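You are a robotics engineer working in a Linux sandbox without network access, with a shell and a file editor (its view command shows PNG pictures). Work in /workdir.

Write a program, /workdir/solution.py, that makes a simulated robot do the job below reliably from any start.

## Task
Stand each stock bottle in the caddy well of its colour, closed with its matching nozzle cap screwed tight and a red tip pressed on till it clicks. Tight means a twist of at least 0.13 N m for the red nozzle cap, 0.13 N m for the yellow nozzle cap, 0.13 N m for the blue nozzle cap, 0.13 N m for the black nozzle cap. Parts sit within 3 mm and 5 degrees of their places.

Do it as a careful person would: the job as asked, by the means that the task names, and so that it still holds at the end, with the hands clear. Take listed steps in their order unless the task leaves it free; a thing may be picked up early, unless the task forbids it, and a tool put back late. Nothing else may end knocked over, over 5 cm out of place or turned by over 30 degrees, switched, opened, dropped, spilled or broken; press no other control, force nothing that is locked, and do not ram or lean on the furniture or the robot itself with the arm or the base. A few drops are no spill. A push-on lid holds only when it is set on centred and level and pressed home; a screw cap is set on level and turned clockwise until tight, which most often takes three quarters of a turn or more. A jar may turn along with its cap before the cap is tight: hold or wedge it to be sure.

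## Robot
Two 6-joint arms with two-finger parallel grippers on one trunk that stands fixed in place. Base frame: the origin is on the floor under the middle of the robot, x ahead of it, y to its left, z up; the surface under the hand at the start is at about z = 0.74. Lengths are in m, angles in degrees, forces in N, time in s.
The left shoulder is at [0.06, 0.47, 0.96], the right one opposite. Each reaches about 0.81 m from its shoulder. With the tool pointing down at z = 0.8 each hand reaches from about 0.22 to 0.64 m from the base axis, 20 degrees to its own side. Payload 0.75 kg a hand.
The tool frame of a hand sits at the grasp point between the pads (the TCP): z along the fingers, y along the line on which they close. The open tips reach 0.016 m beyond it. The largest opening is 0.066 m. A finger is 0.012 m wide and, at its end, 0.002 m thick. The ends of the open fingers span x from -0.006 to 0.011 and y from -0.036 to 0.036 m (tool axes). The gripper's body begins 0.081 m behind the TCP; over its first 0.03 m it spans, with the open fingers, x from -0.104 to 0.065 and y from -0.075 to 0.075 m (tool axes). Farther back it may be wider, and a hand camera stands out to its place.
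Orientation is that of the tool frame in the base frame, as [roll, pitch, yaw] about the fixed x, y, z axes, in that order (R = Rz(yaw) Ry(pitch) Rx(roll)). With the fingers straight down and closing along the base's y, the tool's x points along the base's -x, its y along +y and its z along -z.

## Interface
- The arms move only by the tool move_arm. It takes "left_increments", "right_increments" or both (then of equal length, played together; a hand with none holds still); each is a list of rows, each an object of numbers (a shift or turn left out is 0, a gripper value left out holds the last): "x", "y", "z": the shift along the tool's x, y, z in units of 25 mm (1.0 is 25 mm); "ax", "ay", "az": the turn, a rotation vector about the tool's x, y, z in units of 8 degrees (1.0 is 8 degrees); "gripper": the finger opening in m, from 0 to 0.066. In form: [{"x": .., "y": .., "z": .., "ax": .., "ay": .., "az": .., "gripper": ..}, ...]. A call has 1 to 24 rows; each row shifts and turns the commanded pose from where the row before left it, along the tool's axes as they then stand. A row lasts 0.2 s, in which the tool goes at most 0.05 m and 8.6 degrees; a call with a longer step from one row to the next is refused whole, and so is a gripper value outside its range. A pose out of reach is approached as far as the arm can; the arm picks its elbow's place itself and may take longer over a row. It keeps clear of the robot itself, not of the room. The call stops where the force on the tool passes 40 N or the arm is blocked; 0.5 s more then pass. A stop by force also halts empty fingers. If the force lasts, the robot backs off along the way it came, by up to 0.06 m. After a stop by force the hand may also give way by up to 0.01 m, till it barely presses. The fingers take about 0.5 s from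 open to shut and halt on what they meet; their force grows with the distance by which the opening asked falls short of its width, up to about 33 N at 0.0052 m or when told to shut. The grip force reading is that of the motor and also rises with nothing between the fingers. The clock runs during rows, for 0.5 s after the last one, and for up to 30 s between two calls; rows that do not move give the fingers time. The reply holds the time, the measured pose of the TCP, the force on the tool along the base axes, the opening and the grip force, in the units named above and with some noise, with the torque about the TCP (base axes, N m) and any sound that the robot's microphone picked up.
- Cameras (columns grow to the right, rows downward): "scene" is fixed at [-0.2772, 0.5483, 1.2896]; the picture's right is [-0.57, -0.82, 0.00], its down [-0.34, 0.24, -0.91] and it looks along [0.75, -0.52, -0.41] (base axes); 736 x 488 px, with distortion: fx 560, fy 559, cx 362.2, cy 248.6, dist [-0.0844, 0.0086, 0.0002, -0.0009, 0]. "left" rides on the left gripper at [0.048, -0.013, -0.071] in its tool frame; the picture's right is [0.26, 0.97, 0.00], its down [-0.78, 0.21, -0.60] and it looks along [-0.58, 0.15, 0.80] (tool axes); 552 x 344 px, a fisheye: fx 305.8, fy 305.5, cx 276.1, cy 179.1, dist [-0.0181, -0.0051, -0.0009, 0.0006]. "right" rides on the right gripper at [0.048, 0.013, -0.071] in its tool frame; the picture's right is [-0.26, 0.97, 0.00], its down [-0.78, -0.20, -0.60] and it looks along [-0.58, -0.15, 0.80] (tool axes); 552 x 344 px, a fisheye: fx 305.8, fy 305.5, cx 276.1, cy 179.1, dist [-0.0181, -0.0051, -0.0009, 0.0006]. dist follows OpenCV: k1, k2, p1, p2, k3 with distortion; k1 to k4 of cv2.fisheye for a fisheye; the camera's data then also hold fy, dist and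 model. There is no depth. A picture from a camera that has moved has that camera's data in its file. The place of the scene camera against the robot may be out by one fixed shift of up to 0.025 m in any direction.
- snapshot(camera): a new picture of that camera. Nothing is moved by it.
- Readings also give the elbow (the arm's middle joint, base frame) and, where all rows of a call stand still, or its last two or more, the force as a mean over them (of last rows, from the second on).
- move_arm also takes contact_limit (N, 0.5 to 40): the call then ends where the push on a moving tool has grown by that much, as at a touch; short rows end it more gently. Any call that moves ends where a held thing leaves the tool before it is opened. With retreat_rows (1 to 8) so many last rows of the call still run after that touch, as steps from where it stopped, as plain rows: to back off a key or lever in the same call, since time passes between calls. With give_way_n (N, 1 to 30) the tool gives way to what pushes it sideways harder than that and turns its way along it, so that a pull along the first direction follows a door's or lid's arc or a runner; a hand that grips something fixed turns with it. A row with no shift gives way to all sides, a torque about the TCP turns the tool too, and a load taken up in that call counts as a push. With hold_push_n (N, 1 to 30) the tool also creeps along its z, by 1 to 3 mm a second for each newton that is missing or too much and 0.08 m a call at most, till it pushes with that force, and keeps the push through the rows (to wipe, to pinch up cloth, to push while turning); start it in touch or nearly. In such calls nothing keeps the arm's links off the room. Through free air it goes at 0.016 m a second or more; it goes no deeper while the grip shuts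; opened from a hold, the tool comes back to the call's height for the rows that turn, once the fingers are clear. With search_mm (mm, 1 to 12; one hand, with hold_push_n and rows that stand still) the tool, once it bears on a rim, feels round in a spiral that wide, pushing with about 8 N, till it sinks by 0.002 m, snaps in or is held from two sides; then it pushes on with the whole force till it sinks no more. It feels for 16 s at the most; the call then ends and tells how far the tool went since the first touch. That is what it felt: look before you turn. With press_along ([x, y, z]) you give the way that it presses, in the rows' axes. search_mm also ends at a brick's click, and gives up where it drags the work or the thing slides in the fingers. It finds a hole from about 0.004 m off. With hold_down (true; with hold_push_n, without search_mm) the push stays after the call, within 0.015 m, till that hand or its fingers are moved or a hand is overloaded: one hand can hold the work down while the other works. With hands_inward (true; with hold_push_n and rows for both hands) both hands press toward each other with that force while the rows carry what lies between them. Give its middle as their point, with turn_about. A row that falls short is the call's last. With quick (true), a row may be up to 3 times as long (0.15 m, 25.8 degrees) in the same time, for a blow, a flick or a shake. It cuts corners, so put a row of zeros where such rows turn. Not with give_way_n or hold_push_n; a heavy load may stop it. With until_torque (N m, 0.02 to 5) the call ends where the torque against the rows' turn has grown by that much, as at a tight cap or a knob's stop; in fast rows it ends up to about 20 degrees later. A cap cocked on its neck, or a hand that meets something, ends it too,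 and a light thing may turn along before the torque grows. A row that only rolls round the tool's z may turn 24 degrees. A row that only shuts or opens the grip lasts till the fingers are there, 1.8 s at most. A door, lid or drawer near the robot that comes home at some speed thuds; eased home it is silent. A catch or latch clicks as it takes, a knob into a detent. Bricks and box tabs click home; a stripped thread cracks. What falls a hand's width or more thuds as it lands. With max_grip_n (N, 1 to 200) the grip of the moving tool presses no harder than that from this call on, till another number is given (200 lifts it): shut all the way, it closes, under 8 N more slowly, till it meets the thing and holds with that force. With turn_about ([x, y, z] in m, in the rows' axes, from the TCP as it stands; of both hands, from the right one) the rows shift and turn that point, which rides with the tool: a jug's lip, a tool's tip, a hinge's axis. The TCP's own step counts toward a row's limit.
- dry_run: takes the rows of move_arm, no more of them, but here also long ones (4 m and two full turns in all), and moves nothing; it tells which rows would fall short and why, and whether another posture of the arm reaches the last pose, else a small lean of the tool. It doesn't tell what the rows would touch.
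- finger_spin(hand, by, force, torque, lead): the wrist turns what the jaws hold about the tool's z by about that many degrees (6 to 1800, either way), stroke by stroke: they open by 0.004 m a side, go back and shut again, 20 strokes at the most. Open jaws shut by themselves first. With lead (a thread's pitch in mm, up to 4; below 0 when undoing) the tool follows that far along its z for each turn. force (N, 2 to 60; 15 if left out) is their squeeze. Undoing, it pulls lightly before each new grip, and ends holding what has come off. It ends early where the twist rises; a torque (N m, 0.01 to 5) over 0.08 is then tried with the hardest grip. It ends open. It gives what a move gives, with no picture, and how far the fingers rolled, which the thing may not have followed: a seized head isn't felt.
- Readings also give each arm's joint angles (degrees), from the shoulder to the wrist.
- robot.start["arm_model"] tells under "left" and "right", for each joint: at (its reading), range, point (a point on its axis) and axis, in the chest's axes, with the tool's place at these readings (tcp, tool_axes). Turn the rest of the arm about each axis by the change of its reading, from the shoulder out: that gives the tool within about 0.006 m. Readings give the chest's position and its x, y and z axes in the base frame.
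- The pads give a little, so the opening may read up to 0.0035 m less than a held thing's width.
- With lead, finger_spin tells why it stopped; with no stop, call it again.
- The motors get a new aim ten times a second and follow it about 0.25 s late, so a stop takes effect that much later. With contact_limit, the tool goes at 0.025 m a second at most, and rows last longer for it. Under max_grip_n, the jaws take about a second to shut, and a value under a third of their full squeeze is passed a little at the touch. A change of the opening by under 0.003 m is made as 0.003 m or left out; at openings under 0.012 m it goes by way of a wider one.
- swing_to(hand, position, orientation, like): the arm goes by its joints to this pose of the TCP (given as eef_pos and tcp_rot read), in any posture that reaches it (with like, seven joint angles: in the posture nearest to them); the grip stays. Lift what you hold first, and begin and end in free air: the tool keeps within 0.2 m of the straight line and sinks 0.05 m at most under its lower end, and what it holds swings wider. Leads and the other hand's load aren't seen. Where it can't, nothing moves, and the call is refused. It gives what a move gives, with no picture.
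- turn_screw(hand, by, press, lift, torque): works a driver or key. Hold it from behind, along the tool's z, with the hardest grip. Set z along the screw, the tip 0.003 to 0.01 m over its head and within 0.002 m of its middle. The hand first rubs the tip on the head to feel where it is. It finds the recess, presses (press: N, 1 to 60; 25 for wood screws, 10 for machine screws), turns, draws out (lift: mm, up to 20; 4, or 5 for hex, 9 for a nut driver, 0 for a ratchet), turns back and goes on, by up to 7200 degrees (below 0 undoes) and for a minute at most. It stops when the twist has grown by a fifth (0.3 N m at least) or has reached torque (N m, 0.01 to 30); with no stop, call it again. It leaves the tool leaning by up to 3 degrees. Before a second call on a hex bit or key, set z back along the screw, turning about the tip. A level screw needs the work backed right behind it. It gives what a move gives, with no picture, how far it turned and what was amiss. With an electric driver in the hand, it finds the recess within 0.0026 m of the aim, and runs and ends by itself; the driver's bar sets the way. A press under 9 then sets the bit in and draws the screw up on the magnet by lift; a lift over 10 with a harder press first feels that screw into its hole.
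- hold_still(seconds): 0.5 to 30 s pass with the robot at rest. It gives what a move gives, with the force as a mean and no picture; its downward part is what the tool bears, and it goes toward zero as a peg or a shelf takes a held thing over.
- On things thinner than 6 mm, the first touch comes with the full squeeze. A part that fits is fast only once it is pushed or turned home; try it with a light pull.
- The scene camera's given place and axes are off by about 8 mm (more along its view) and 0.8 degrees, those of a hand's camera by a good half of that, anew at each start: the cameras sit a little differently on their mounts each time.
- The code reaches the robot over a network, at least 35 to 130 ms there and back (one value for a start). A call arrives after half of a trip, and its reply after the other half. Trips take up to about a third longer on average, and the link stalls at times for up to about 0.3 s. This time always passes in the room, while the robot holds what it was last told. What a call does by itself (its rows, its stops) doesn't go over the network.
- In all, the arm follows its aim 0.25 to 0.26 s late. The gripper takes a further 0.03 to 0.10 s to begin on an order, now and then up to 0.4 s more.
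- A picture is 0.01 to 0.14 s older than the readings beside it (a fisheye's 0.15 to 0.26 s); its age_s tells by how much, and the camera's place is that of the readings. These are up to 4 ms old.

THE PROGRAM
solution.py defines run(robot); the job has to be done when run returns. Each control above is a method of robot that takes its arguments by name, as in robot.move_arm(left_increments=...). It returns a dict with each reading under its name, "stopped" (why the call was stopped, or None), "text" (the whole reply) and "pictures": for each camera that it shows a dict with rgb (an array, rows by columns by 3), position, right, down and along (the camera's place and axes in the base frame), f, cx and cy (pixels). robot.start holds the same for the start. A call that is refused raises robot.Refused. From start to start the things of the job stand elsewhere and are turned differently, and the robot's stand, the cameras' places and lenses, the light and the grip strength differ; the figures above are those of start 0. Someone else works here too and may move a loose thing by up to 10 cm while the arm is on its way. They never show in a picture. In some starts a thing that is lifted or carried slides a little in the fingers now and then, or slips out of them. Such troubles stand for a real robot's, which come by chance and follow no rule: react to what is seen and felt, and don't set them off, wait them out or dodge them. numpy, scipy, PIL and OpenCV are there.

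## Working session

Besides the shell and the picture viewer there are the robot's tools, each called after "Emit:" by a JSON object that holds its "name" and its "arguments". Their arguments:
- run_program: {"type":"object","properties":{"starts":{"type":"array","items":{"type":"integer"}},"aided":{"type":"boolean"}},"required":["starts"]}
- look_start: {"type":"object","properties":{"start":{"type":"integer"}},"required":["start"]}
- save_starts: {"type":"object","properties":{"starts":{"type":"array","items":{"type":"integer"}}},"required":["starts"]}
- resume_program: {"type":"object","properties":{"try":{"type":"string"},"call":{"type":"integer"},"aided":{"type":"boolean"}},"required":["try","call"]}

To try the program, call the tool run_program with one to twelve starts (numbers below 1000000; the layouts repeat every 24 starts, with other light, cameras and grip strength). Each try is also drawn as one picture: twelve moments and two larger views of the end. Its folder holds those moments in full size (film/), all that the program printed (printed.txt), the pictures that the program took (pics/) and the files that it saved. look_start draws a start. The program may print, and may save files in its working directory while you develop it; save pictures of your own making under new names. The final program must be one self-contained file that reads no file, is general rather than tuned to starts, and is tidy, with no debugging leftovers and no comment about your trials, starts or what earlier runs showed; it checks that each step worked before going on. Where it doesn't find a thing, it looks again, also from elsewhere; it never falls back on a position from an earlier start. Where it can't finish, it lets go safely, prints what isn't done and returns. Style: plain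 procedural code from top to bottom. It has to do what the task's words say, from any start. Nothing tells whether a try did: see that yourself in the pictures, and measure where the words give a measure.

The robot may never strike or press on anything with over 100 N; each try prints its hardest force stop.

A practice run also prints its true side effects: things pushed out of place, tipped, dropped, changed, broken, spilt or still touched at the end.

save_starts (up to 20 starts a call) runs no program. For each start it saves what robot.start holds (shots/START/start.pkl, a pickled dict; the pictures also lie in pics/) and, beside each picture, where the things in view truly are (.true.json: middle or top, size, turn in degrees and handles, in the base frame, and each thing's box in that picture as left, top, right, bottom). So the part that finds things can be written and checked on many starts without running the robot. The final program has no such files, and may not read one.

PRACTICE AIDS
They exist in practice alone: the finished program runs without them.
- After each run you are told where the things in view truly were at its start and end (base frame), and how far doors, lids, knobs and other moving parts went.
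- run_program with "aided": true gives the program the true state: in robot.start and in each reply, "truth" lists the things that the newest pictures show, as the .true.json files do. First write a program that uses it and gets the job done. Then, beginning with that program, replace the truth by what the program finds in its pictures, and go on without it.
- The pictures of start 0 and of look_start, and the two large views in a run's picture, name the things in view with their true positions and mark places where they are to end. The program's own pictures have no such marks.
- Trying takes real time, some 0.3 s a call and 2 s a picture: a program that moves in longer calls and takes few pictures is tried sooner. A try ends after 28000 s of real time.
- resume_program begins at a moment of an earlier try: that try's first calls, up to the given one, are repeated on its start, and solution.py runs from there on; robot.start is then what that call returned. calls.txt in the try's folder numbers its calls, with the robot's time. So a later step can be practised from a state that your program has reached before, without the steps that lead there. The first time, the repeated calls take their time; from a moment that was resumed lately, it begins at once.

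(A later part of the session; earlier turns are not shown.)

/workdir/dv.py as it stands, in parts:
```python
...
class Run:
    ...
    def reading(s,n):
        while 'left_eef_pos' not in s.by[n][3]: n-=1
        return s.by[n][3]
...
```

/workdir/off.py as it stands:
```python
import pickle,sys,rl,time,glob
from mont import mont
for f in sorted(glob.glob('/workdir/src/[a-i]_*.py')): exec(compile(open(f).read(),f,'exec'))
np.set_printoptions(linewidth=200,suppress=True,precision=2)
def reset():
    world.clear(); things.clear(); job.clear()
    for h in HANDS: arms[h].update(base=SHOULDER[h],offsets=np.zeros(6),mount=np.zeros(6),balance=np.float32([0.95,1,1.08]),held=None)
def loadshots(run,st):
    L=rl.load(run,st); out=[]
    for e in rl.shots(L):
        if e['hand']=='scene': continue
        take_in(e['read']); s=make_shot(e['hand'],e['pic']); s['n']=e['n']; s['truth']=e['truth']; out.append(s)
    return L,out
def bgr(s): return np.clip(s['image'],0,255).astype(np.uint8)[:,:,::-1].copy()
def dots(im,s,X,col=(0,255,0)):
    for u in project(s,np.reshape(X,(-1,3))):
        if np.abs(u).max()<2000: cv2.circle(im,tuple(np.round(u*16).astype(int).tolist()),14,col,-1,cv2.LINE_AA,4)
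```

Emit:
{"name": "run_program", "arguments": {"starts": [160,168,170,171,174,176,177,178,181,188,190,191], "aided": true}}

```text
start 160: the program ran to its end; ended at 1715 s after 840 calls; force stops 0; side effects: none; picture: runs/022_start160/film.png
truly, at the start (base frame, m): bottle caddy middle [0.493, -0.015, 0.773], turned -90.0 degrees; red stock bottle middle [0.505, 0.272, 0.83], turned -98.0 degrees; yellow stock bottle middle [0.394, 0.288, 0.83], turned 163.0 degrees; blue stock bottle middle [0.505, 0.189, 0.83], turned -86.0 degrees; black stock bottle middle [0.405, 0.189, 0.83], turned -80.0 degrees; red nozzle cap middle [0.312, -0.313, 0.757], turned -136.0 degrees; red nozzle tip middle [0.344, 0.07, 0.746], turned 174.0 degrees; yellow nozzle cap middle [0.55, -0.294, 0.766], turned 125.0 degrees; red nozzle tip middle [0.387, 0.085, 0.755], turned -147.0 degrees; blue nozzle cap middle [0.416, -0.272, 0.766], turned -174.0 degrees; red nozzle tip middle [0.387, 0.117, 0.755], turned -57.0 degrees; black nozzle cap middle [0.484, -0.222, 0.766], turned -171.0 degrees; red nozzle tip middle [0.345, 0.169, 0.746], turned -178.0 degrees; grey work board middle [0.455, -0.015, 0.744], turned -90.0 degrees; stock leaflet middle [0.701, 0.083, 0.873], turned -93.0 degrees
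truly, at the end (base frame, m): bottle caddy middle [0.493, -0.015, 0.773], turned -90.0 degrees; red stock bottle middle [0.502, 0.098, 0.838], turned -128.0 degrees; yellow stock bottle middle [0.502, 0.023, 0.838], turned 143.0 degrees; blue stock bottle middle [0.502, -0.052, 0.838], turned 155.0 degrees; black stock bottle middle [0.503, -0.127, 0.838], turned -118.0 degrees; red nozzle cap middle [0.502, 0.098, 0.925], turned 174.0 degrees; red nozzle tip middle [0.502, 0.098, 0.938], turned -59.0 degrees; yellow nozzle cap middle [0.502, 0.023, 0.925], turned -136.0 degrees; red nozzle tip middle [0.502, 0.023, 0.938], turned 95.0 degrees; blue nozzle cap middle [0.502, -0.052, 0.925], turned 27.0 degrees; red nozzle tip middle [0.503, -0.127, 0.938], turned 73.0 degrees; black nozzle cap middle [0.503, -0.127, 0.925], turned 82.0 degrees; red nozzle tip middle [0.502, -0.052, 0.938], turned 21.0 degrees
Trouble: the black cap is not where it was.
END t=1715 4 of 4

start 168: the program ran to its end; ended at 1605 s after 793 calls; force stops 0; side effects: none; picture: runs/022_start168/film.png
truly, at the start (base frame, m): bottle caddy middle [0.493, -0.015, 0.773], turned -90.0 degrees; red stock bottle middle [0.617, 0.413, 0.766], turned -27.0 degrees; yellow stock bottle middle [0.41, 0.289, 0.83], turned 9.0 degrees; blue stock bottle middle [0.48, 0.21, 0.83], turned 177.0 degrees; black stock bottle middle [0.359, 0.176, 0.83], turned 140.0 degrees; red nozzle cap middle [0.344, -0.271, 0.763], turned -27.0 degrees; red nozzle tip middle [0.356, 0.083, 0.755], turned -148.0 degrees; yellow nozzle cap middle [0.5, -0.295, 0.766], turned 90.0 degrees; red nozzle tip middle [0.383, 0.011, 0.755], turned 106.0 degrees; blue nozzle cap middle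 [0.423, -0.311, 0.766], turned -114.0 degrees; red nozzle tip middle [0.39, 0.117, 0.755], turned -36.0 degrees; black nozzle cap middle [0.543, -0.236, 0.766], turned -29.0 degrees; red nozzle tip middle [0.46, -0.202, 0.755], turned 52.0 degrees; grey work board middle [0.455, -0.015, 0.744], turned -90.0 degrees; stock leaflet middle [0.73, 0.029, 0.873], turned -82.0 degrees
truly, at the end (base frame, m): bottle caddy middle [0.493, -0.015, 0.773], turned -90.0 degrees; red stock bottle middle [0.501, 0.098, 0.838], turned -155.0 degrees; yellow stock bottle middle [0.501, 0.024, 0.838], turned -6.0 degrees; blue stock bottle middle [0.501, -0.054, 0.838], turned -71.0 degrees; black stock bottle middle [0.502, -0.129, 0.838], turned 100.0 degrees; red nozzle cap middle [0.501, 0.098, 0.925], turned -52.0 degrees; red nozzle tip middle [0.501, 0.098, 0.938], turned 131.0 degrees; yellow nozzle cap middle [0.501, 0.024, 0.925], turned 22.0 degrees; red nozzle tip middle [0.501, -0.054, 0.938], turned -79.0 degrees; blue nozzle cap middle [0.501, -0.054, 0.925], turned -22.0 degrees; red nozzle tip middle [0.501, 0.024, 0.938], turned 138.0 degrees; black nozzle cap middle [0.502, -0.129, 0.925], turned 141.0 degrees; red nozzle tip middle [0.502, -0.129, 0.938], turned -159.0 degrees
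END t=1605 4 of 4

start 170: the program ran to its end; ended at 1935 s after 954 calls; force stops 0; side effects: none; picture: runs/022_start170/film.png
truly, at the start (base frame, m): bottle caddy middle [0.493, -0.015, 0.773], turned -90.0 degrees; red stock bottle middle [0.512, 0.295, 0.83], turned 15.0 degrees; yellow stock bottle middle [0.407, 0.408, 0.765], turned 2.0 degrees; blue stock bottle middle [0.505, 0.189, 0.83], turned -86.0 degrees; black stock bottle middle [0.361, 0.15, 0.83], turned -83.0 degrees; red nozzle cap middle [0.319, -0.314, 0.757], turned 78.0 degrees; red nozzle tip middle [0.415, 0.109, 0.755], turned -46.0 degrees; yellow nozzle cap middle [0.565, -0.266, 0.763], turned -25.0 degrees; red nozzle tip middle [0.422, 0.069, 0.755], turned 12.0 degrees; blue nozzle cap middle [0.378, -0.218, 0.766], turned 11.0 degrees; red nozzle tip middle [0.428, -0.022, 0.755], turned -35.0 degrees; black nozzle cap middle [0.443, -0.233, 0.766], turned -57.0 degrees; red nozzle tip middle [0.374, -0.149, 0.755], turned 1.0 degrees; grey work board middle [0.455, -0.015, 0.744], turned -90.0 degrees; stock leaflet middle [0.739, -0.022, 0.873], turned -93.0 degrees
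truly, at the end (base frame, m): bottle caddy middle [0.493, -0.015, 0.773], turned -90.0 degrees; red stock bottle middle [0.502, 0.098, 0.838], turned -28.0 degrees; yellow stock bottle middle [0.501, 0.023, 0.838], turned 35.0 degrees; blue stock bottle middle [0.502, -0.051, 0.838], turned -58.0 degrees; black stock bottle middle [0.501, -0.128, 0.838], turned -116.0 degrees; red nozzle cap middle [0.502, 0.098, 0.925], turned 22.0 degrees; red nozzle tip middle [0.502, 0.098, 0.938], turned 109.0 degrees; yellow nozzle cap middle [0.501, 0.023, 0.925], turned -121.0 degrees; red nozzle tip middle [0.501, -0.128, 0.938], turned 124.0 degrees; blue nozzle cap middle [0.502, -0.051, 0.925], turned -49.0 degrees; red nozzle tip middle [0.501, 0.023, 0.938], turned 171.0 degrees; black nozzle cap middle [0.501, -0.128, 0.925], turned -149.0 degrees; red nozzle tip middle [0.502, -0.051, 0.938], turned -98.0 degrees
Trouble: the blue cap has slipped out of the fingers.
Trouble: it found no way there; nothing moved.
Trouble: it found no way there; nothing moved.
Trouble: it found no way there; nothing moved.
Trouble: it found no way there; nothing moved.
END t=1935 4 of 4

start 171: the program ran to its end; ended at 1624 s after 817 calls; force stops 0; side effects: none; picture: runs/022_start171/film.png
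truly, at the start (base frame, m): bottle caddy middle [0.493, -0.015, 0.773], turned -90.0 degrees; red stock bottle middle [0.535, 0.303, 0.83], turned 173.0 degrees; yellow stock bottle middle [0.455, 0.286, 0.83], turned 58.0 degrees; blue stock bottle middle [0.543, 0.214, 0.83], turned -51.0 degrees; black stock bottle middle [0.399, 0.168, 0.83], turned 106.0 degrees; red nozzle cap middle [0.402, -0.266, 0.766], turned -142.0 degrees; red nozzle tip middle [0.347, 0.002, 0.751], turned -178.0 degrees; yellow nozzle cap middle [0.317, -0.248, 0.757], turned 47.0 degrees; red nozzle tip middle [0.36, 0.048, 0.755], turned 101.0 degrees; blue nozzle cap middle [0.573, -0.238, 0.762], turned 59.0 degrees; red nozzle tip middle [0.396, -0.015, 0.755], turned 70.0 degrees; black nozzle cap middle [0.483, -0.271, 0.766], turned 80.0 degrees; red nozzle tip middle [0.421, -0.155, 0.755], turned 47.0 degrees; grey work board middle [0.455, -0.015, 0.744], turned -90.0 degrees; stock leaflet middle [0.743, 0.084, 0.873], turned -96.0 degrees
truly, at the end (base frame, m): bottle caddy middle [0.494, -0.015, 0.773], turned -90.0 degrees; red stock bottle middle [0.502, 0.097, 0.838], turned 136.0 degrees; yellow stock bottle middle [0.502, 0.024, 0.838], turned 29.0 degrees; blue stock bottle middle [0.503, -0.051, 0.838], turned 111.0 degrees; black stock bottle middle [0.503, -0.128, 0.838], turned 53.0 degrees; red nozzle cap middle [0.502, 0.097, 0.925], turned 167.0 degrees; red nozzle tip middle [0.503, -0.051, 0.938], turned -79.0 degrees; yellow nozzle cap middle [0.502, 0.024, 0.925], turned -4.0 degrees; red nozzle tip middle [0.502, 0.097, 0.938], turned 149.0 degrees; blue nozzle cap middle [0.503, -0.051, 0.925], turned 6.0 degrees; red nozzle tip middle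 [0.502, 0.024, 0.938], turned -72.0 degrees; black nozzle cap middle [0.503, -0.128, 0.925], turned 4.0 degrees; red nozzle tip middle [0.503, -0.128, 0.938], turned -146.0 degrees
END t=1624 4 of 4

start 174: the program ran to its end; ended at 1664 s after 809 calls; force stops 0; side effects: none; picture: runs/022_start174/film.png
truly, at the start (base frame, m): bottle caddy middle [0.512, -0.098, 0.772], turned 88.0 degrees; red stock bottle middle [0.454, 0.3, 0.83], turned -52.0 degrees; yellow stock bottle middle [0.365, 0.299, 0.83], turned 125.0 degrees; blue stock bottle middle [0.455, 0.189, 0.83], turned -86.0 degrees; black stock bottle middle [0.334, 0.206, 0.83], turned 88.0 degrees; red nozzle cap middle [0.31, -0.284, 0.766], turned 157.0 degrees; red nozzle tip middle [0.347, -0.011, 0.755], turned -17.0 degrees; yellow nozzle cap middle [0.45, -0.295, 0.766], turned 90.0 degrees; red nozzle tip middle [0.397, -0.012, 0.755], turned -77.0 degrees; blue nozzle cap middle [0.389, -0.225, 0.766], turned 128.0 degrees; red nozzle tip middle [0.387, 0.081, 0.755], turned 16.0 degrees; black nozzle cap middle [0.523, -0.294, 0.762], turned -155.0 degrees; red nozzle tip middle [0.339, -0.155, 0.755], turned 80.0 degrees; grey work board middle [0.405, -0.015, 0.744], turned -90.0 degrees; stock leaflet middle [0.697, -0.037, 0.873], turned -94.0 degrees
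truly, at the end (base frame, m): bottle caddy middle [0.519, -0.099, 0.771], turned 90.0 degrees; red stock bottle middle [0.522, -0.211, 0.836], turned -101.0 degrees; yellow stock bottle middle [0.522, -0.136, 0.836], turned 87.0 degrees; blue stock bottle middle [0.523, -0.062, 0.836], turned 135.0 degrees; black stock bottle middle [0.523, 0.015, 0.836], turned -163.0 degrees; red nozzle cap middle [0.537, -0.211, 0.922], turned 67.0 degrees; red nozzle tip middle [0.539, 0.015, 0.935], turned -148.0 degrees; yellow nozzle cap middle [0.537, -0.136, 0.922], turned -7.0 degrees; red nozzle tip middle [0.539, -0.062, 0.935], turned -3.0 degrees; blue nozzle cap middle [0.537, -0.062, 0.922], turned -75.0 degrees; red nozzle tip middle [0.539, -0.136, 0.935], turned 108.0 degrees; black nozzle cap middle [0.537, 0.015, 0.922], turned -116.0 degrees; red nozzle tip middle [0.539, -0.211, 0.935], turned 113.0 degrees
END t=1664 4 of 4

start 176: the program ran to its end; ended at 1980 s after 1016 calls; force stops 0; side effects: none; picture: runs/022_start176/film.png
truly, at the start (base frame, m): bottle caddy middle [0.484, -0.066, 0.773], turned 94.0 degrees; red stock bottle middle [0.455, 0.222, 0.83], turned -98.0 degrees; yellow stock bottle middle [0.41, 0.367, 0.766], turned -1.0 degrees; blue stock bottle middle [0.455, 0.139, 0.83], turned -86.0 degrees; black stock bottle middle [0.314, 0.154, 0.83], turned 104.0 degrees; red nozzle cap middle [0.41, -0.364, 0.766], turned -98.0 degrees; red nozzle tip middle [0.341, 0.065, 0.755], turned -29.0 degrees; yellow nozzle cap middle [0.331, -0.272, 0.766], turned -5.0 degrees; red nozzle tip middle [0.315, -0.014, 0.755], turned -33.0 degrees; blue nozzle cap middle [0.29, -0.331, 0.762], turned 113.0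 degrees; red nozzle tip middle [0.368, -0.016, 0.755], turned 61.0 degrees; black nozzle cap middle [0.519, -0.312, 0.762], turned -68.0 degrees; red nozzle tip middle [0.381, 0.113, 0.755], turned -9.0 degrees; grey work board middle [0.405, -0.065, 0.744], turned -90.0 degrees; stock leaflet middle [0.677, -0.106, 0.873], turned -96.0 degrees
truly, at the end (base frame, m): bottle caddy middle [0.484, -0.066, 0.773], turned 94.0 degrees; red stock bottle middle [0.483, -0.18, 0.838], turned -58.0 degrees; yellow stock bottle middle [0.478, -0.104, 0.838], turned -135.0 degrees; blue stock bottle middle [0.475, -0.03, 0.838], turned -34.0 degrees; black stock bottle middle [0.469, 0.046, 0.838], turned 91.0 degrees; red nozzle cap middle [0.483, -0.18, 0.925], turned -176.0 degrees; red nozzle tip middle [0.475, -0.03, 0.938], turned 172.0 degrees; yellow nozzle cap middle [0.478, -0.104, 0.925], turned -80.0 degrees; red nozzle tip middle [0.478, -0.104, 0.938], turned 156.0 degrees; blue nozzle cap middle [0.475, -0.03, 0.925], turned 65.0 degrees; red nozzle tip middle [0.469, 0.046, 0.938], turned 168.0 degrees; black nozzle cap middle [0.469, 0.046, 0.925], turned -95.0 degrees; red nozzle tip middle [0.483, -0.18, 0.938], turned 80.0 degrees
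Trouble: the red bottle has slipped out of the fingers.
Trouble: the yellow bottle has slipped out of the fingers.
END t=1980 4 of 4

start 177: the program ran to its end; ended at 1683 s after 829 calls; force stops 0; side effects: none; picture: runs/022_start177/film.png
truly, at the start (base frame, m): bottle caddy middle [0.53, -0.03, 0.773], turned -107.0 degrees; red stock bottle middle [0.552, 0.292, 0.83], turned 45.0 degrees; yellow stock bottle middle [0.471, 0.28, 0.83], turned 171.0 degrees; blue stock bottle middle [0.438, 0.197, 0.83], turned -125.0 degrees; black stock bottle middle [0.365, 0.184, 0.83], turned -89.0 degrees; red nozzle cap middle [0.568, -0.261, 0.762], turned 150.0 degrees; red nozzle tip middle [0.373, 0.094, 0.755], turned -57.0 degrees; yellow nozzle cap middle [0.485, -0.247, 0.766], turned -85.0 degrees; red nozzle tip middle [0.403, -0.048, 0.755], turned 62.0 degrees; blue nozzle cap middle [0.345, -0.304, 0.763], turned -36.0 degrees; red nozzle tip middle [0.406, 0.052, 0.755], turned -24.0 degrees; black nozzle cap middle [0.42, -0.235, 0.766], turned 73.0 degrees; red nozzle tip middle [0.586, 0.171, 0.746], turned 71.0 degrees; grey work board middle [0.455, -0.015, 0.744], turned -90.0 degrees
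truly, at the end (base frame, m): bottle caddy middle [0.53, -0.03, 0.773], turned -107.0 degrees; red stock bottle middle [0.571, 0.074, 0.838], turned 43.0 degrees; yellow stock bottle middle [0.549, 0.002, 0.838], turned -159.0 degrees; blue stock bottle middle [0.527, -0.07, 0.838], turned 114.0 degrees; black stock bottle middle [0.503, -0.14, 0.838], turned -154.0 degrees; red nozzle cap middle [0.571, 0.074, 0.925], turned 64.0 degrees; red nozzle tip middle [0.527, -0.07, 0.938], turned -16.0 degrees; yellow nozzle cap middle [0.549, 0.002, 0.925], turned 14.0 degrees; red nozzle tip middle [0.549, 0.002, 0.938], turned -4.0 degrees; blue nozzle cap middle [0.527, -0.07, 0.925], turned -162.0 degrees; red nozzle tip middle [0.571, 0.074, 0.938], turned 179.0 degrees; black nozzle cap middle [0.503, -0.14, 0.925], turned -14.0 degrees; red nozzle tip middle [0.503, -0.14, 0.938], turned -138.0 degrees
END t=1682 4 of 4

start 178: the program ran to its end; ended at 1688 s after 825 calls; force stops 0; side effects: none; picture: runs/022_start178/film.png
truly, at the start (base frame, m): bottle caddy middle [0.543, -0.015, 0.773], turned -90.0 degrees; red stock bottle middle [0.58, 0.302, 0.83], turned 13.0 degrees; yellow stock bottle middle [0.412, 0.293, 0.83], turned -131.0 degrees; blue stock bottle middle [0.555, 0.189, 0.83], turned -86.0 degrees; black stock bottle middle [0.423, 0.169, 0.83], turned -131.0 degrees; red nozzle cap middle [0.368, -0.306, 0.757], turned 133.0 degrees; red nozzle tip middle [0.384, -0.024, 0.746], turned 134.0 degrees; yellow nozzle cap middle [0.353, -0.219, 0.757], turned -30.0 degrees; red nozzle tip middle [0.468, 0.003, 0.755], turned -70.0 degrees; blue nozzle cap middle [0.455, -0.289, 0.766], turned -102.0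 degrees; red nozzle tip middle [0.415, 0.006, 0.755], turned 43.0 degrees; black nozzle cap middle [0.579, -0.249, 0.766], turned -49.0 degrees; red nozzle tip middle [0.622, 0.115, 0.746], turned 30.0 degrees; grey work board middle [0.505, -0.015, 0.744], turned -90.0 degrees
truly, at the end (base frame, m): bottle caddy middle [0.543, -0.015, 0.773], turned -90.0 degrees; red stock bottle middle [0.551, 0.097, 0.838], turned -20.0 degrees; yellow stock bottle middle [0.552, 0.022, 0.838], turned -45.0 degrees; blue stock bottle middle [0.552, -0.053, 0.838], turned -155.0 degrees; black stock bottle middle [0.551, -0.129, 0.838], turned 102.0 degrees; red nozzle cap middle [0.551, 0.097, 0.925], turned 91.0 degrees; red nozzle tip middle [0.552, 0.022, 0.938], turned 113.0 degrees; yellow nozzle cap middle [0.552, 0.022, 0.925], turned -97.0 degrees; red nozzle tip middle [0.551, -0.129, 0.938], turned -176.0 degrees; blue nozzle cap middle [0.552, -0.053, 0.925], turned -167.0 degrees; red nozzle tip middle [0.552, -0.053, 0.938], turned 159.0 degrees; black nozzle cap middle [0.551, -0.129, 0.925], turned 114.0 degrees; red nozzle tip middle [0.551, 0.097, 0.938], turned 87.0 degrees
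END t=1688 4 of 4

start 181: the program ran to its end; ended at 2028 s after 1008 calls; force stops 0; side effects: none; picture: runs/022_start181/film.png
truly, at the start (base frame, m): bottle caddy middle [0.493, -0.115, 0.773], turned -90.0 degrees; red stock bottle middle [0.505, 0.172, 0.83], turned -98.0 degrees; yellow stock bottle middle [0.371, 0.313, 0.765], turned 0.0 degrees; blue stock bottle middle [0.532, 0.098, 0.83], turned -86.0 degrees; black stock bottle middle [0.445, 0.092, 0.83], turned -75.0 degrees; red nozzle cap middle [0.542, -0.322, 0.766], turned -175.0 degrees; red nozzle tip middle [0.332, -0.002, 0.746], turned 164.0 degrees; yellow nozzle cap middle [0.47, -0.411, 0.766], turned 48.0 degrees; red nozzle tip middle [0.343, -0.151, 0.746], turned -112.0 degrees; blue nozzle cap middle [0.301, -0.35, 0.757], turned -113.0 degrees; red nozzle tip middle [0.393, -0.131, 0.755], turned -43.0 degrees; black nozzle cap middle [0.385, -0.342, 0.766], turned -94.0 degrees; red nozzle tip middle [0.361, -0.266, 0.755], turned 20.0 degrees; grey work board middle [0.455, -0.115, 0.744], turned -90.0 degrees; stock leaflet middle [0.711, -0.135, 0.873], turned -89.0 degrees; blue tie-dyed t-shirt middle [0.672, -0.604, 0.772], its own corners (two of the hem, then the upper outer ends) [[0.751, -0.599, 0.741], [0.679, -0.609, 0.741], [0.622, -0.506, 0.741], [0.727, -0.681, 0.741]], the middle of its top edge [0.588, -0.582, 0.745], 20% lying open
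truly, at the end (base frame, m): bottle caddy middle [0.493, -0.116, 0.773], turned -90.0 degrees; red stock bottle middle [0.5, -0.004, 0.838], turned 133.0 degrees; yellow stock bottle middle [0.5, -0.08, 0.838], turned -56.0 degrees; blue stock bottle middle [0.501, -0.152, 0.838], turned 157.0 degrees; black stock bottle middle [0.5, -0.229, 0.838], turned -116.0 degrees; red nozzle cap middle [0.5, -0.004, 0.925], turned -99.0 degrees; red nozzle tip middle [0.5, -0.08, 0.938], turned 138.0 degrees; yellow nozzle cap middle [0.5, -0.08, 0.925], turned 131.0 degrees; red nozzle tip middle [0.501, -0.152, 0.938], turned 65.0 degrees; blue nozzle cap middle [0.501, -0.152, 0.925], turned 76.0 degrees; red nozzle tip middle [0.5, -0.004, 0.938], turned -160.0 degrees; black nozzle cap middle [0.5, -0.229, 0.925], turned -175.0 degrees; red nozzle tip middle [0.5, -0.229, 0.938], turned -125.0 degrees
Trouble: there is no way to put the yellow bottle in its place.
END t=2028 4 of 4

start 188: the program ran to its end; ended at 1718 s after 882 calls; force stops 0; side effects: none; picture: runs/022_start188/film.png
truly, at the start (base frame, m): bottle caddy middle [0.443, -0.065, 0.773], turned -90.0 degrees; red stock bottle middle [0.455, 0.36, 0.766], turned 0.0 degrees; yellow stock bottle middle [0.402, 0.361, 0.766], turned 179.0 degrees; blue stock bottle middle [0.45, 0.178, 0.83], turned -101.0 degrees; black stock bottle middle [0.308, 0.167, 0.83], turned 44.0 degrees; red nozzle cap middle [0.289, -0.293, 0.762], turned -71.0 degrees; red nozzle tip middle [0.344, 0.086, 0.755], turned 82.0 degrees; yellow nozzle cap middle [0.442, -0.304, 0.766], turned 103.0 degrees; red nozzle tip middle [0.372, -0.018, 0.755], turned 64.0 degrees; blue nozzle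 cap middle [0.376, -0.36, 0.766], turned -172.0 degrees; red nozzle tip middle [0.298, -0.018, 0.751], turned 147.0 degrees; black nozzle cap middle [0.521, -0.353, 0.762], turned -142.0 degrees; red nozzle tip middle [0.311, -0.236, 0.755], turned -2.0 degrees; grey work board middle [0.405, -0.065, 0.744], turned -90.0 degrees; stock leaflet middle [0.694, -0.05, 0.873], turned -71.0 degrees
truly, at the end (base frame, m): bottle caddy middle [0.443, -0.065, 0.773], turned -90.0 degrees; red stock bottle middle [0.453, 0.047, 0.838], turned -132.0 degrees; yellow stock bottle middle [0.451, -0.028, 0.838], turned -161.0 degrees; blue stock bottle middle [0.45, -0.102, 0.838], turned -120.0 degrees; black stock bottle middle [0.452, -0.178, 0.838], turned 6.0 degrees; red nozzle cap middle [0.453, 0.047, 0.925], turned -108.0 degrees; red nozzle tip middle [0.45, -0.102, 0.938], turned 152.0 degrees; yellow nozzle cap middle [0.451, -0.028, 0.925], turned -171.0 degrees; red nozzle tip middle [0.452, -0.178, 0.938], turned -58.0 degrees; blue nozzle cap middle [0.45, -0.102, 0.925], turned 129.0 degrees; red nozzle tip middle [0.453, 0.047, 0.938], turned -135.0 degrees; black nozzle cap middle [0.452, -0.178, 0.925], turned 151.0 degrees; red nozzle tip middle [0.451, -0.028, 0.938], turned 50.0 degrees
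Trouble: the yellow bottle is not where it was.
END t=1718 4 of 4

start 190: the program ran to its end; ended at 1674 s after 818 calls; force stops 0; side effects: none; picture: runs/022_start190/film.png
truly, at the start (base frame, m): bottle caddy middle [0.564, -0.117, 0.773], turned 81.0 degrees; red stock bottle middle [0.53, 0.165, 0.83], turned -7.0 degrees; yellow stock bottle middle [0.391, 0.323, 0.765], turned 1.0 degrees; blue stock bottle middle [0.508, 0.094, 0.83], turned -85.0 degrees; black stock bottle middle [0.415, 0.125, 0.83], turned -125.0 degrees; red nozzle cap middle [0.434, -0.378, 0.766], turned -44.0 degrees; red nozzle tip middle [0.435, -0.132, 0.755], turned -39.0 degrees; yellow nozzle cap middle [0.305, -0.404, 0.757], turned 136.0 degrees; red nozzle tip middle [0.44, 0.014, 0.755], turned -36.0 degrees; blue nozzle cap middle [0.555, -0.402, 0.766], turned 136.0 degrees; red nozzle tip middle [0.414, -0.024, 0.755], turned 72.0 degrees; black nozzle cap middle [0.556, -0.332, 0.766], turned -80.0 degrees; red nozzle tip middle [0.395, -0.249, 0.755], turned 50.0 degrees; grey work board middle [0.461, -0.11, 0.744], turned -89.0 degrees
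truly, at the end (base frame, m): bottle caddy middle [0.565, -0.117, 0.773], turned 81.0 degrees; red stock bottle middle [0.548, -0.227, 0.84], turned -57.0 degrees; yellow stock bottle middle [0.558, -0.153, 0.839], turned 35.0 degrees; blue stock bottle middle [0.57, -0.08, 0.837], turned 147.0 degrees; black stock bottle middle [0.583, -0.004, 0.835], turned 106.0 degrees; red nozzle cap middle [0.559, -0.227, 0.927], turned -140.0 degrees; red nozzle tip middle [0.596, -0.003, 0.935], turned 153.0 degrees; yellow nozzle cap middle [0.569, -0.153, 0.926], turned -11.0 degrees; red nozzle tip middle [0.583, -0.079, 0.937], turned 54.0 degrees; blue nozzle cap middle [0.581, -0.079, 0.924], turned 95.0 degrees; red nozzle tip middle [0.571, -0.153, 0.939], turned 113.0 degrees; black nozzle cap middle [0.594, -0.003, 0.922], turned 0.0 degrees; red nozzle tip middle [0.561, -0.227, 0.94], turned 150.0 degrees
END t=1674 4 of 4

start 191: the program ran to its end; ended at 1485 s after 760 calls; force stops 0; side effects: sb black on the floor; picture: runs/022_start191/film.png
truly, at the start (base frame, m): bottle caddy middle [0.493, -0.065, 0.773], turned -90.0 degrees; red stock bottle middle [0.482, 0.213, 0.83], turned -111.0 degrees; yellow stock bottle middle [0.393, 0.368, 0.766], turned -180.0 degrees; blue stock bottle middle [0.505, 0.139, 0.83], turned -86.0 degrees; black stock bottle middle [0.362, 0.109, 0.83], turned 174.0 degrees; red nozzle cap middle [0.38, -0.362, 0.766], turned -74.0 degrees; red nozzle tip middle [0.411, 0.005, 0.755], turned 103.0 degrees; yellow nozzle cap middle [0.518, -0.36, 0.766], turned -57.0 degrees; red nozzle tip middle [0.406, -0.057, 0.755], turned 85.0 degrees; blue nozzle cap middle [0.415, -0.295, 0.766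], turned -154.0 degrees; red nozzle tip middle [0.36, -0.088, 0.755], turned -3.0 degrees; black nozzle cap middle [0.512, -0.289, 0.766], turned -23.0 degrees; red nozzle tip middle [0.369, -0.259, 0.755], turned 85.0 degrees; grey work board middle [0.455, -0.065, 0.744], turned -90.0 degrees; blue tie-dyed t-shirt middle [0.672, -0.554, 0.772], its own corners (two of the hem, then the upper outer ends) [[0.751, -0.549, 0.741], [0.679, -0.559, 0.741], [0.622, -0.456, 0.741], [0.727, -0.631, 0.741]], the middle of its top edge [0.588, -0.532, 0.745], 20% lying open
truly, at the end (base frame, m): bottle caddy middle [0.493, -0.065, 0.773], turned -90.0 degrees; red stock bottle middle [0.5, 0.048, 0.838], turned -139.0 degrees; yellow stock bottle middle [0.503, -0.028, 0.838], turned -32.0 degrees; blue stock bottle middle [0.5, -0.103, 0.838], turned -127.0 degrees; red nozzle cap middle [0.5, 0.048, 0.925], turned -138.0 degrees; red nozzle tip middle [0.5, 0.048, 0.938], turned 101.0 degrees; yellow nozzle cap middle [0.503, -0.028, 0.925], turned 140.0 degrees; red nozzle tip middle [0.5, -0.103, 0.938], turned -88.0 degrees; blue nozzle cap middle [0.5, -0.103, 0.925], turned 145.0 degrees; red nozzle tip middle [0.503, -0.028, 0.938], turned 139.0 degrees; black nozzle cap middle [0.512, -0.289, 0.766], turned -23.0 degrees; red nozzle tip middle [0.369, -0.259, 0.755], turned 85.0 degrees
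Trouble: the black bottle has slipped out of the fingers.
Not done: the black bottle.
END t=1485 3 of 4
```

```bash
cd /workdir; cp -r src src_022; for s in 160 168 170 171 174 176 177 178 181 188 190 191; do echo == $s; grep -E '!!|SLID|UNSETTLED|ABSENT' runs/022_start$s/trace.txt | cut -c1-170; done; grep -n -B22 -A6 '!!' runs/022_start191/trace.txt | cut -c1-200
```

```text
== 160
253 537 .... !! the black cap is not where it was 
== 168
== 170
450 909 .... !! the blue cap has slipped out of the fingers 
== 171
70 164 ....  SLID black bottle [65, 69] [ -1.1   3.2 -18.6] 1
181 378 ...  SLID red tip [176, 180] [-0.4  1.3  5.4] 1
== 174
== 176
299 585 .... !! the red bottle has slipped out of the fingers 
535 1055 ....  UNSETTLED [ 2.7 -2.4 13.2] F[ 2.4 -3.   9.5] o50.3  
545 1070 ....  SLID blue bottle [540, 544] [  3.2  -3.1 -21.9] 6
728 1418 .... !! the yellow bottle has slipped out of the fingers 
== 177
352 732 ...  SLID red tip [347, 351] [0.7 3.4 3.8] 0
== 178
178 364 ...  UNSETTLED [-1.7  1.9 -0.9] F[0.1 1.7 4. ] o20.7  
189 389 ...  SLID red tip [184, 188] [3.9 1.7 4.5] 2
721 1478 ...  UNSETTLED [2.  1.5 2.2] F[ 4.1 -0.9 -1.2] o18.1  
== 181
746 1499 ...  SLID yellow bottle [741, 745] [ -2.3  -7.4 -31.1] 10
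756 1520 ...  SLID yellow bottle [751, 755] [-0.   5.8 -0.7] 4
764 1537 ...  SLID yellow bottle [759, 763] [-4.2 -6.5  1.1] 4
814 1605 ...  SLID yellow bottle [809, 813] [-2.6 -7.1 -1.4] 6
825 1640 ...  SLID yellow bottle [820, 824] [51.3 -5.2 15. ] 33
825 1640 ... !! there is no way to put the yellow bottle in its place 
834 1669 ....  SLID yellow bottle [829, 833] [ 3.1  5.1 -0.4] 2
928 1867 ...  SLID yellow bottle [923, 927] [ -3.5 -10.2 -33.8] 7
== 188
606 1170 .... !! the yellow bottle is not where it was 
== 190
175 369 ...  SLID red tip [170, 174] [2.5 2.7 3.6] 0
694 1426 ...  UNSETTLED [-0.2  0.9 -2. ] F[-0.4 -0.2 -0.1] o22.2  
708 1452 ...  SLID red tip [703, 707] [3.3 3.2 3.1] 1
== 191
64 154 .... !! the black bottle has slipped out of the fingers 
1-0 0  survey
2-54 109  work
3-54 109 . take_stock
4-54 109 .  stock missing []
5-54 109 . close_bottle black bottle3
6-54 109 .. bring_to_station black bottle3
7-54 109 ... grasp black bottle3
8-59 145 ....  fit black bottle [59] d [ 1.2 -0.2  0. ] 0.2 m0.88 a0.70 c0.24
9-62 150 ....  shut left [130. -20. 6.0 65] cost 0.3 e [ 1.4 -0.7  0.3] F[-3.4  3.2  0.1] o50.3   33.2
10-63 152 ... set_down left
11:64 154 .... !! the black bottle has slipped out of the fingers 
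12-64 154 . free_hands
13-64 154 .. let_go left
14-68 163 . survey
15-124 276 .  caddy [72, 76, 79, 82, 85, 88, 91, 94, 100, 104, 107, 110, 113, 116, 119, 122] [-0.   0.1  0.1] 0.99
16-124 276 . take_stock
17-124 276 .  stock missing ['black bottle']
```

View /workdir/runs/022_start191/film.png

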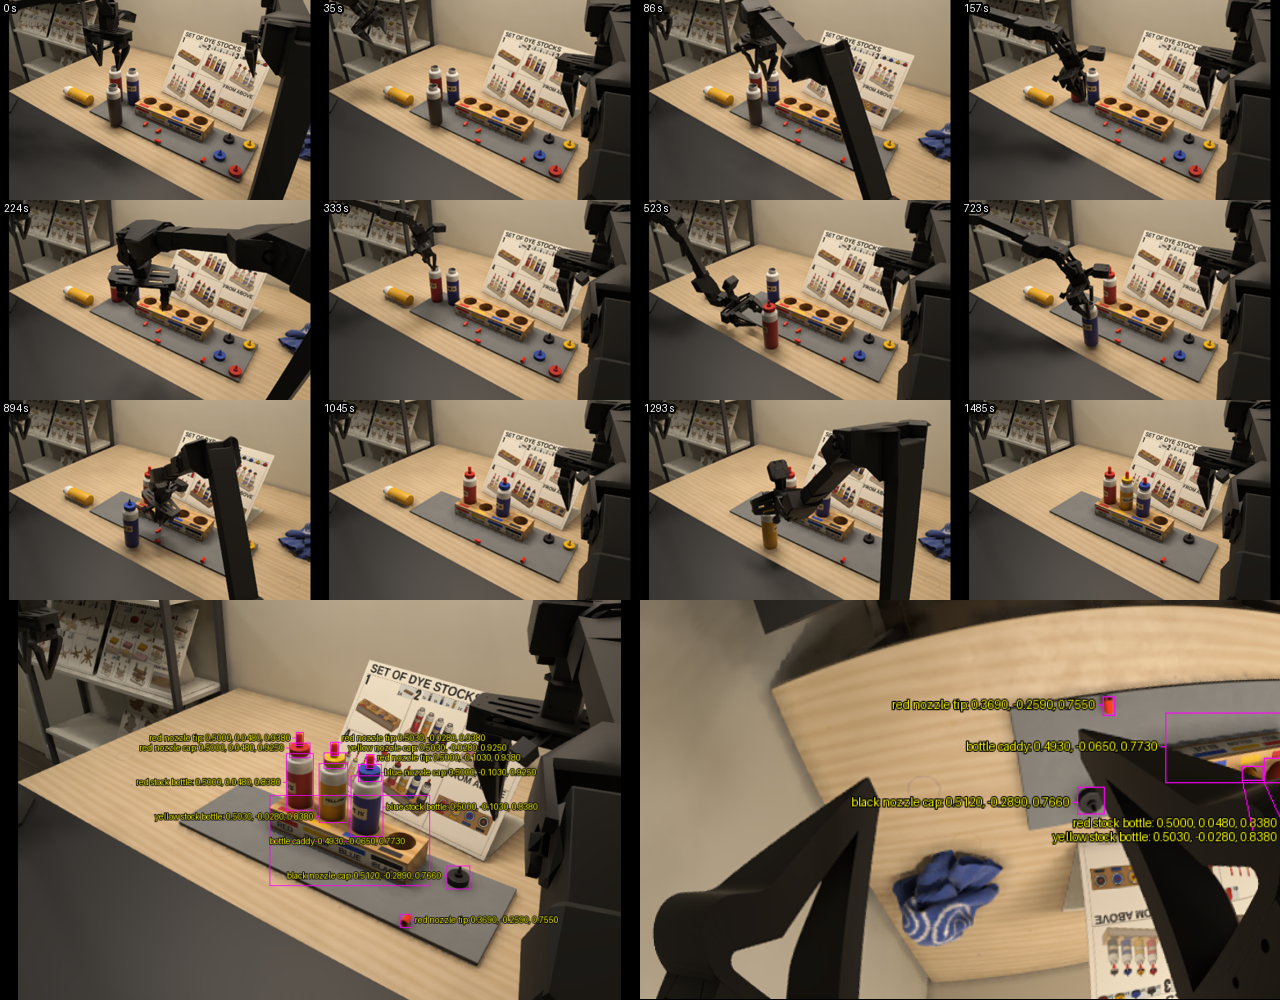

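```bash
cd /workdir; cat lg.py | head -30; ./py lg.py 22 191 58 72 black | cut -c1-330; cat src/b_motion.py
```

```text
# lg.py RUN START FROM TO PATTERN : calls with truth of things matching
from dv import *
r=Run(int(sys.argv[1]),int(sys.argv[2])); pat=sys.argv[5:] 
for n in range(int(sys.argv[3]),int(sys.argv[4])+1):
    if n not in r.by: break
    e=r.by[n]; R=e[3]
    if 'left_eef_pos' in R:
        k=[k for k in e[2] if 'incr' in k]; h=k[0].split('_')[0] if k else None
        T=[(np.round(np.array(t['centre'])*1000).astype(int).tolist(),t.get('tilt','')) for t in R.get('truth') or [] if any(p in t['name'] for p in pat)]
        print(n,e[1][:4],*( [h[0],len(e[2][k[0]]),np.round(np.array(R[h+'_eef_pos'])*1000,1),R[h+'_contact_force'],R[h+'_opening']] if h else []),R['t'],R.get('heard',''),(R['stopped'] or '')[:40],*T)
58 hold 144.9   ([362, 109, 830], 0) ([512, -289, 766], 0)
60 move l 1 [356.9 119.9 915.2] [-3.3, 2.5, 0.0] 0.066 145.8   ([362, 109, 830], 0) ([512, -289, 766], 0)
61 move l 9 [364.7 110.8 882.2] [-2.7, 3.5, -0.3] 0.066 148.2   ([362, 109, 830], 0) ([512, -289, 766], 0)
62 move l 1 [365.1 110.8 882.3] [-3.4, 3.2, 0.1] 0.0503 149.7   ([362, 109, 830], 0) ([512, -289, 766], 0)
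63 move l 8 [366.3 111.9 926.4] [-0.9, 0.4, -2.6] 0.0403 151.7  stopped in row 8 (left hand): the held t ([360, 110, 830], 0) ([512, -289, 766], 0)
64 move l 9 [304.9 -11.  899.8] [-2.0, 5.8, -0.7] 0.0 154.2   ([244, 52, 765], 91) ([512, -289, 766], 0)
65 move l 1 [304.9 -13.3 900.5] [-0.6, 2.0, 1.0] 0.012 155.2 thud, thud  ([304, 278, 26], 90) ([512, -289, 766], 0)
66 move l 8 [298.    1.7 940.3] [3.2, -4.8, -0.7] 0.012 157.4   ([887, 361, 26], 90) ([512, -289, 766], 0)
67 move l 7 [ 297.3    1.8 1004.7] [0.5, -0.2, -2.8] 0.012 159.4   ([1007, 378, 26], 90) ([512, -289, 766], 0)
68 move l 17 [ 238.   429.5 1081.1] [2.3, -1.0, 2.1] 0.012 163.4   ([1007, 378, 26], 90) ([512, -289, 766], 0)
69 move l 1 [ 237.9  430.9 1081.1] [2.1, 0.5, 0.8] 0.066 164.6   ([1007, 378, 26], 90) ([512, -289, 766], 0)
70 move l 12 [ 223.   167.7 1011.3] [0.3, 3.5, -1.3] 0.066 167.7   ([1007, 378, 26], 90) ([512, -289, 766], 0)
71 hold 168.8   ([1007, 378, 26], 90) ([512, -289, 766], 0)


# ---------------------------------------------------------------- moving

DEAD_ZONE = np.array([0.03, 0.03, 0.04, 0.12, 0.1, 0.3]) * DEG
FINGER_BALLS = np.array([[-0.6, 0.8, 14.7, 1], [7.3, 0.8, 14.7, 1], [-0.8, 2.8, 8, 2.4], [7.5, 2.8, 8, 2.4], [-2.5, 5, 0, 3.8], [9, 5, 0, 3.8],
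                         [-4, 7.5, -10, 5.5], [10.5, 7.5, -10, 5.5], [-6, 11, -22, 8], [12.5, 11, -22, 8],
                         [-8, 16, -38, 12], [15, 16, -38, 12], [-10, 22, -60, 18], [15, 22, -60, 18]]) / 1000
job = {}
world = {}
things = []
arms = {hand: dict(base=SHOULDER[hand], offsets=np.zeros(6), mount=np.zeros(6), balance=np.float32([0.95, 1, 1.08]),
                   slack=np.zeros(6), pressing=None, held=None, grip=None, lifted=False) for hand in HANDS}


def require(condition, complaint):
    if not condition:
        raise RuntimeError(complaint)


def name(thing):
    return thing["colour"] + " " + thing["kind"]


def family(thing):
    """A part and the parts that are fixed on it."""
    return [thing] + [part for rider, _ in thing["riders"] for part in family(rider)]


def other_things(*left_out):
    return [thing for thing in things if all(thing["number"] != entry["number"] for entry in left_out)]


def put(thing, p, axis):
    """Notes where a part is, and with it the parts that are fixed on it."""
    thing["p"], thing["axis"] = p, axis
    for rider, height in thing["riders"]:
        put(rider, p + height * axis, axis)


def lose(thing, complaint):
    """Forgets where a part is, and breaks off the step."""
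    things[:] = other_things(*family(thing))
    raise RuntimeError(f"the {name(thing)} {complaint}")


def take_in(reply):
    """Keeps the readings of a reply, moves held parts along with their hands, and notices when one has left them."""
    job["reply"] = reply
    job["heard"] = job.get("heard", "") + str(reply.get("heard", ""))
    for hand, arm in arms.items():
        arm["read"], arm["width"] = read_joints(reply, hand), reply[hand + "_opening"]
    for hand, arm in arms.items():
        thing, (p, R) = arm["held"], tool_pose(hand)
        if thing and arm["width"] < 1.2 * RADIUS[thing["kind"]] - 0.003:
            arm.update(held=None, lifted=False, pressing=None)
            lose(thing, "has slipped out of the fingers")
        if thing:
            put(thing, p + R @ arm["grip"][0], R @ arm["grip"][1])
    return reply


def wait(seconds):
    return take_in(job["robot"].hold_still(seconds=seconds))


def joints(hand):
    return arms[hand]["read"] + arms[hand]["offsets"]


def tool_pose(hand):
    return forward(arms[hand]["base"], joints(hand))


def rows_through(poses):
    """The rows that lead from pose to pose; a step too long for one row is split."""
    rows = []
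    for (p, R), (to, axes) in zip(poses, poses[1:]):
        spin = turn_vector(R.T @ axes)
        count = int(max(norm(to - p) / 0.048, norm(spin) / (8.4 * DEG))) + 1
        for k in range(count):
            shift = (to - p) @ R @ turn(spin * k / count)
            rows.append(dict(zip(("x", "y", "z", "ax", "ay", "az"), (np.r_[shift / 0.025, spin / (8 * DEG)] / count).tolist())))
    return rows


def cut_short(reply):
    return bool(reply["stopped"]) or "out of reach" in reply["text"]


def send(hand, rows, **options):
    """Plays rows in calls of allowed length; ends at the first call that is stopped or falls short."""
    for first in range(0, len(rows), 24):
        reply = take_in(job["robot"].move_arm(**{hand + "_increments": rows[first:first + 24]}, **options))
        if cut_short(reply):
            break
    return reply


def follow(hand, path, lead=1.0, touching=False, **options):
    """Runs through joint angles, a row each, aiming ahead by what the joints lose to weight and, by the share lead, to stiction.

    In free air the way starts from the readings; after a call that ends touching, from where that call aimed.
    """
    arm, start = arms[hand], joints(hand)
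    require(np.isfinite(path).all(), f"the {hand} arm does not reach far enough")
    last, slack = start if arm["pressing"] is None else arm["pressing"], arm["slack"]
    aims = [last - arm["offsets"] - sag(last) + slack]
    for q in path:
        moving = np.abs(q - last) > DEAD_ZONE
        slack = np.where(moving, arm["slack"] + lead * (np.sign(q - last) * stiction(q) - arm["slack"]), slack)
        last = np.where(moving, q, last)
        aims.append(last - arm["offsets"] - sag(last) + slack)
    reply = send(hand, rows_through(list(zip(*forward(SHOULDER[hand], aims)))), **options)
    if cut_short(reply):
        arm.update(pressing=None, slack=np.zeros(6))
    elif touching:
        arm.update(pressing=last, slack=slack)
    else:
        moved, limit = joints(hand) - start, stiction(last)
        sliding = (moved * slack > 0) & (np.abs(moved) > np.maximum(0.1 * DEG, 0.3 * np.abs(last - start)))
        slack = np.where(sliding, np.sign(slack) * limit, np.clip(slack + last - joints(hand), -0.9 * limit, 0.9 * limit))
        arm.update(pressing=None, slack=slack)
    return reply


def swing(hand, q):
    """Goes to nearby joint angles by the joints, which also works where the wrist is stretched and rows stall."""
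    aim = q - arms[hand]["offsets"] - sag(q)
    p, R = forward(SHOULDER[hand], aim)
    angles, like = Rotation.from_matrix(R).as_euler("xyz", degrees=True), np.insert(aim * joint_signs(hand) / DEG, 2, 0)
    arms[hand].update(pressing=None, slack=np.zeros(6))
    return take_in(job["robot"].swing_to(hand=hand, position=p.tolist(), orientation=angles.tolist(), like=like.tolist()))


def press(hand, steps, **options):
    """Runs through tool poses, each with a force that the soft joints are to exert there."""
    base, path, q = arms[hand]["base"], [], joints(hand)
    for p, R, force in steps:
        q = inverse(base, p, R, q)
        path.append(q + COMPLIANCE * (force @ joint_twists(base, q, p)[:3]))
    return follow(hand, path, touching=True, **options)


def paced(hand, path, speed):
    """A dense joint path thinned to one point a row, gentle at both ends; speed 1 is near a row's limit."""
    require(np.isfinite(path).all(), f"the {hand} arm does not reach far enough")
    path = np.vstack([joints(hand), path])
    p, R = forward(arms[hand]["base"], path)
    spin = np.arccos(np.clip((np.einsum("nij,nij->n", R[1:], R[:-1]) - 1) / 2, -1, 1))
    steps = np.max([norm(np.diff(p, axis=0)) / 0.035, spin / (7 * DEG), np.abs(np.diff(path, axis=0)).max(1) / (12 * DEG)], 0)
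    way = np.r_[0, np.cumsum(steps + 1e-9)]
    count = int(np.ceil(way[-1] / speed))
    shares = np.ones(count) if count < 3 else np.r_[0.4, np.ones(count), 0.6, 0.25]
    marks = np.cumsum(shares) / shares.sum() * way[-1]
    return np.stack([np.interp(marks, way, path[:, j]) for j in range(6)], 1)


def straight_path(hand, start, p, R, count=12):
    """Joint angles along the straight line from the joint angles start to a tool pose."""
    base = arms[hand]["base"]
    p0, R0 = forward(base, start)
    spin, path = turn_vector(R @ R0.T), [start]
    for share in np.arange(1, count + 1) / count:
        path.append(inverse(base, p0 + share * (p - p0), turn(share * spin) @ R0, path[-1]))
    return np.array(path[1:])


def glide(hand, p, R, speed=0.5, **options):
    return follow(hand, paced(hand, straight_path(hand, joints(hand), p, R), speed), **options)


def settle(hand, p, R, within=0.0008):
    """Corrects the tool's pose until the readings agree with it, asking a little less with each try.

    Where the hand is blocked, it takes back the push that the vain tries have built up.
    """
    vain = []
    for allowed in within + 0.0002 * np.arange(8):
        at, axes = tool_pose(hand)
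        if norm(at - p) < allowed and norm(turn_vector(axes @ R.T)) < allowed * 15:
            return
        q = inverse(arms[hand]["base"], p, R, joints(hand))
        follow(hand, np.vstack([paced(hand, [q], 0.5), q]), lead=0.9)
        blocked = norm(at - p) > 0.002 and norm(tool_pose(hand)[0] - at) < 0.3 * norm(at - p)
        vain = vain + [q - joints(hand)] if blocked else []
        if len(vain) == 3:
            arms[hand]["pressing"] = joints(hand) + sum(vain)
            follow(hand, [joints(hand)] * 2, lead=0)
            return


def ease(hand):
    """Takes the push off what the hand presses on, without lifting it."""
    if arms[hand]["pressing"] is not None:
        follow(hand, [joints(hand)] * 2, lead=0, touching=True)


def set_fingers(hand, width, **options):
    return send(hand, [{"gripper": float(width)}], **options)


def hand_balls(width):
    """Balls that fill the hand, in the tool's frame: rows of centre and radius."""
    balls = [[0.049, y, -0.074, 0.017] for y in (-0.013, 0.013)] + [[0.04, 0, -0.092, 0.018]]
    balls += [[x, y, -0.092, 0.016] for x in (-0.016, 0.02) for y in (-0.06, -0.03, 0, 0.03, 0.06)]
    balls += [[-0.085, y, -0.12, 0.027] for y in (-0.008, 0.008)] + [[-0.05, 0, -0.125, 0.028]]
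    balls += [[0, 0, -0.122, 0.034], [0, 0, -0.16, 0.034], [0, 0, -0.2, 0.036]]
    for side in (1, -1):
        for x, out, z, radius in FINGER_BALLS:
            balls.append([x, side * (width / 2 + out), z, radius])
    return np.array(balls)


def arm_balls(hand, q, width):
    """Centres and radii of balls that fill hand, forearm and upper arm."""
    base = arms[hand]["base"]
    elbow, wrist, p, R, _ = chain(base, q)
    balls = hand_balls(width)
    limbs = [wrist + share * (elbow - wrist) for share in np.linspace(0.15, 1, 7)] + [base + share * (elbow - base) for share in (0.2, 0.4, 0.6, 0.8)]
    centres = np.concatenate([p[..., None, :] + balls[:, :3] @ np.swapaxes(R, -1, -2), np.stack(limbs, -2)], -2)
    return centres, np.r_[balls[:, 3], [0.036] * 6, [0.05] * 5]
```

```bash
cd /workdir; cat > t55.py <<'E'
# all calls where a held thing left
from dv import *
import glob
for d in sorted(glob.glob('runs/01[3-9]_start*')+glob.glob('runs/02*_start*')):
    run,st=int(d[5:8]),int(d.split('start')[1])
    try: r=Run(run,st)
    except Exception as e: continue
    for n,e in r.by.items():
        s=e[3].get('stopped') or ''
        if s and 'torque' not in s and 'twist' not in s:
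            k=[k for k in e[2] if 'incr' in k]; h=k[0].split('_')[0] if k else 'left'
            fn=[x for x in r.states if x[0]<n][-1][2]['fn']
            print(run,st,n,fn,len(e[2].get(h+'_increments',[])),'o %.1f -> %.1f'%(r.reading(n-1)[h+'_opening']*1e3,e[3][h+'_opening']*1e3),'z %.0f -> %.0f'%(r.reading(n-1)[h+'_eef_pos'][2]*1e3,e[3][h+'_eef_pos'][2]*1e3),e[3].get('heard',''),s[:150],flush=True)
E
./py t55.py
```

```text
Traceback (most recent call last):
  File "/workdir/t55.py", line 12, in <module>
    fn=[x for x in r.states if x[0]<n][-1][2]['fn']
       ~~~~~~~~~~~~~~~~~~~~~~~~~~~~~~~^^^^
IndexError: list index out of range
```

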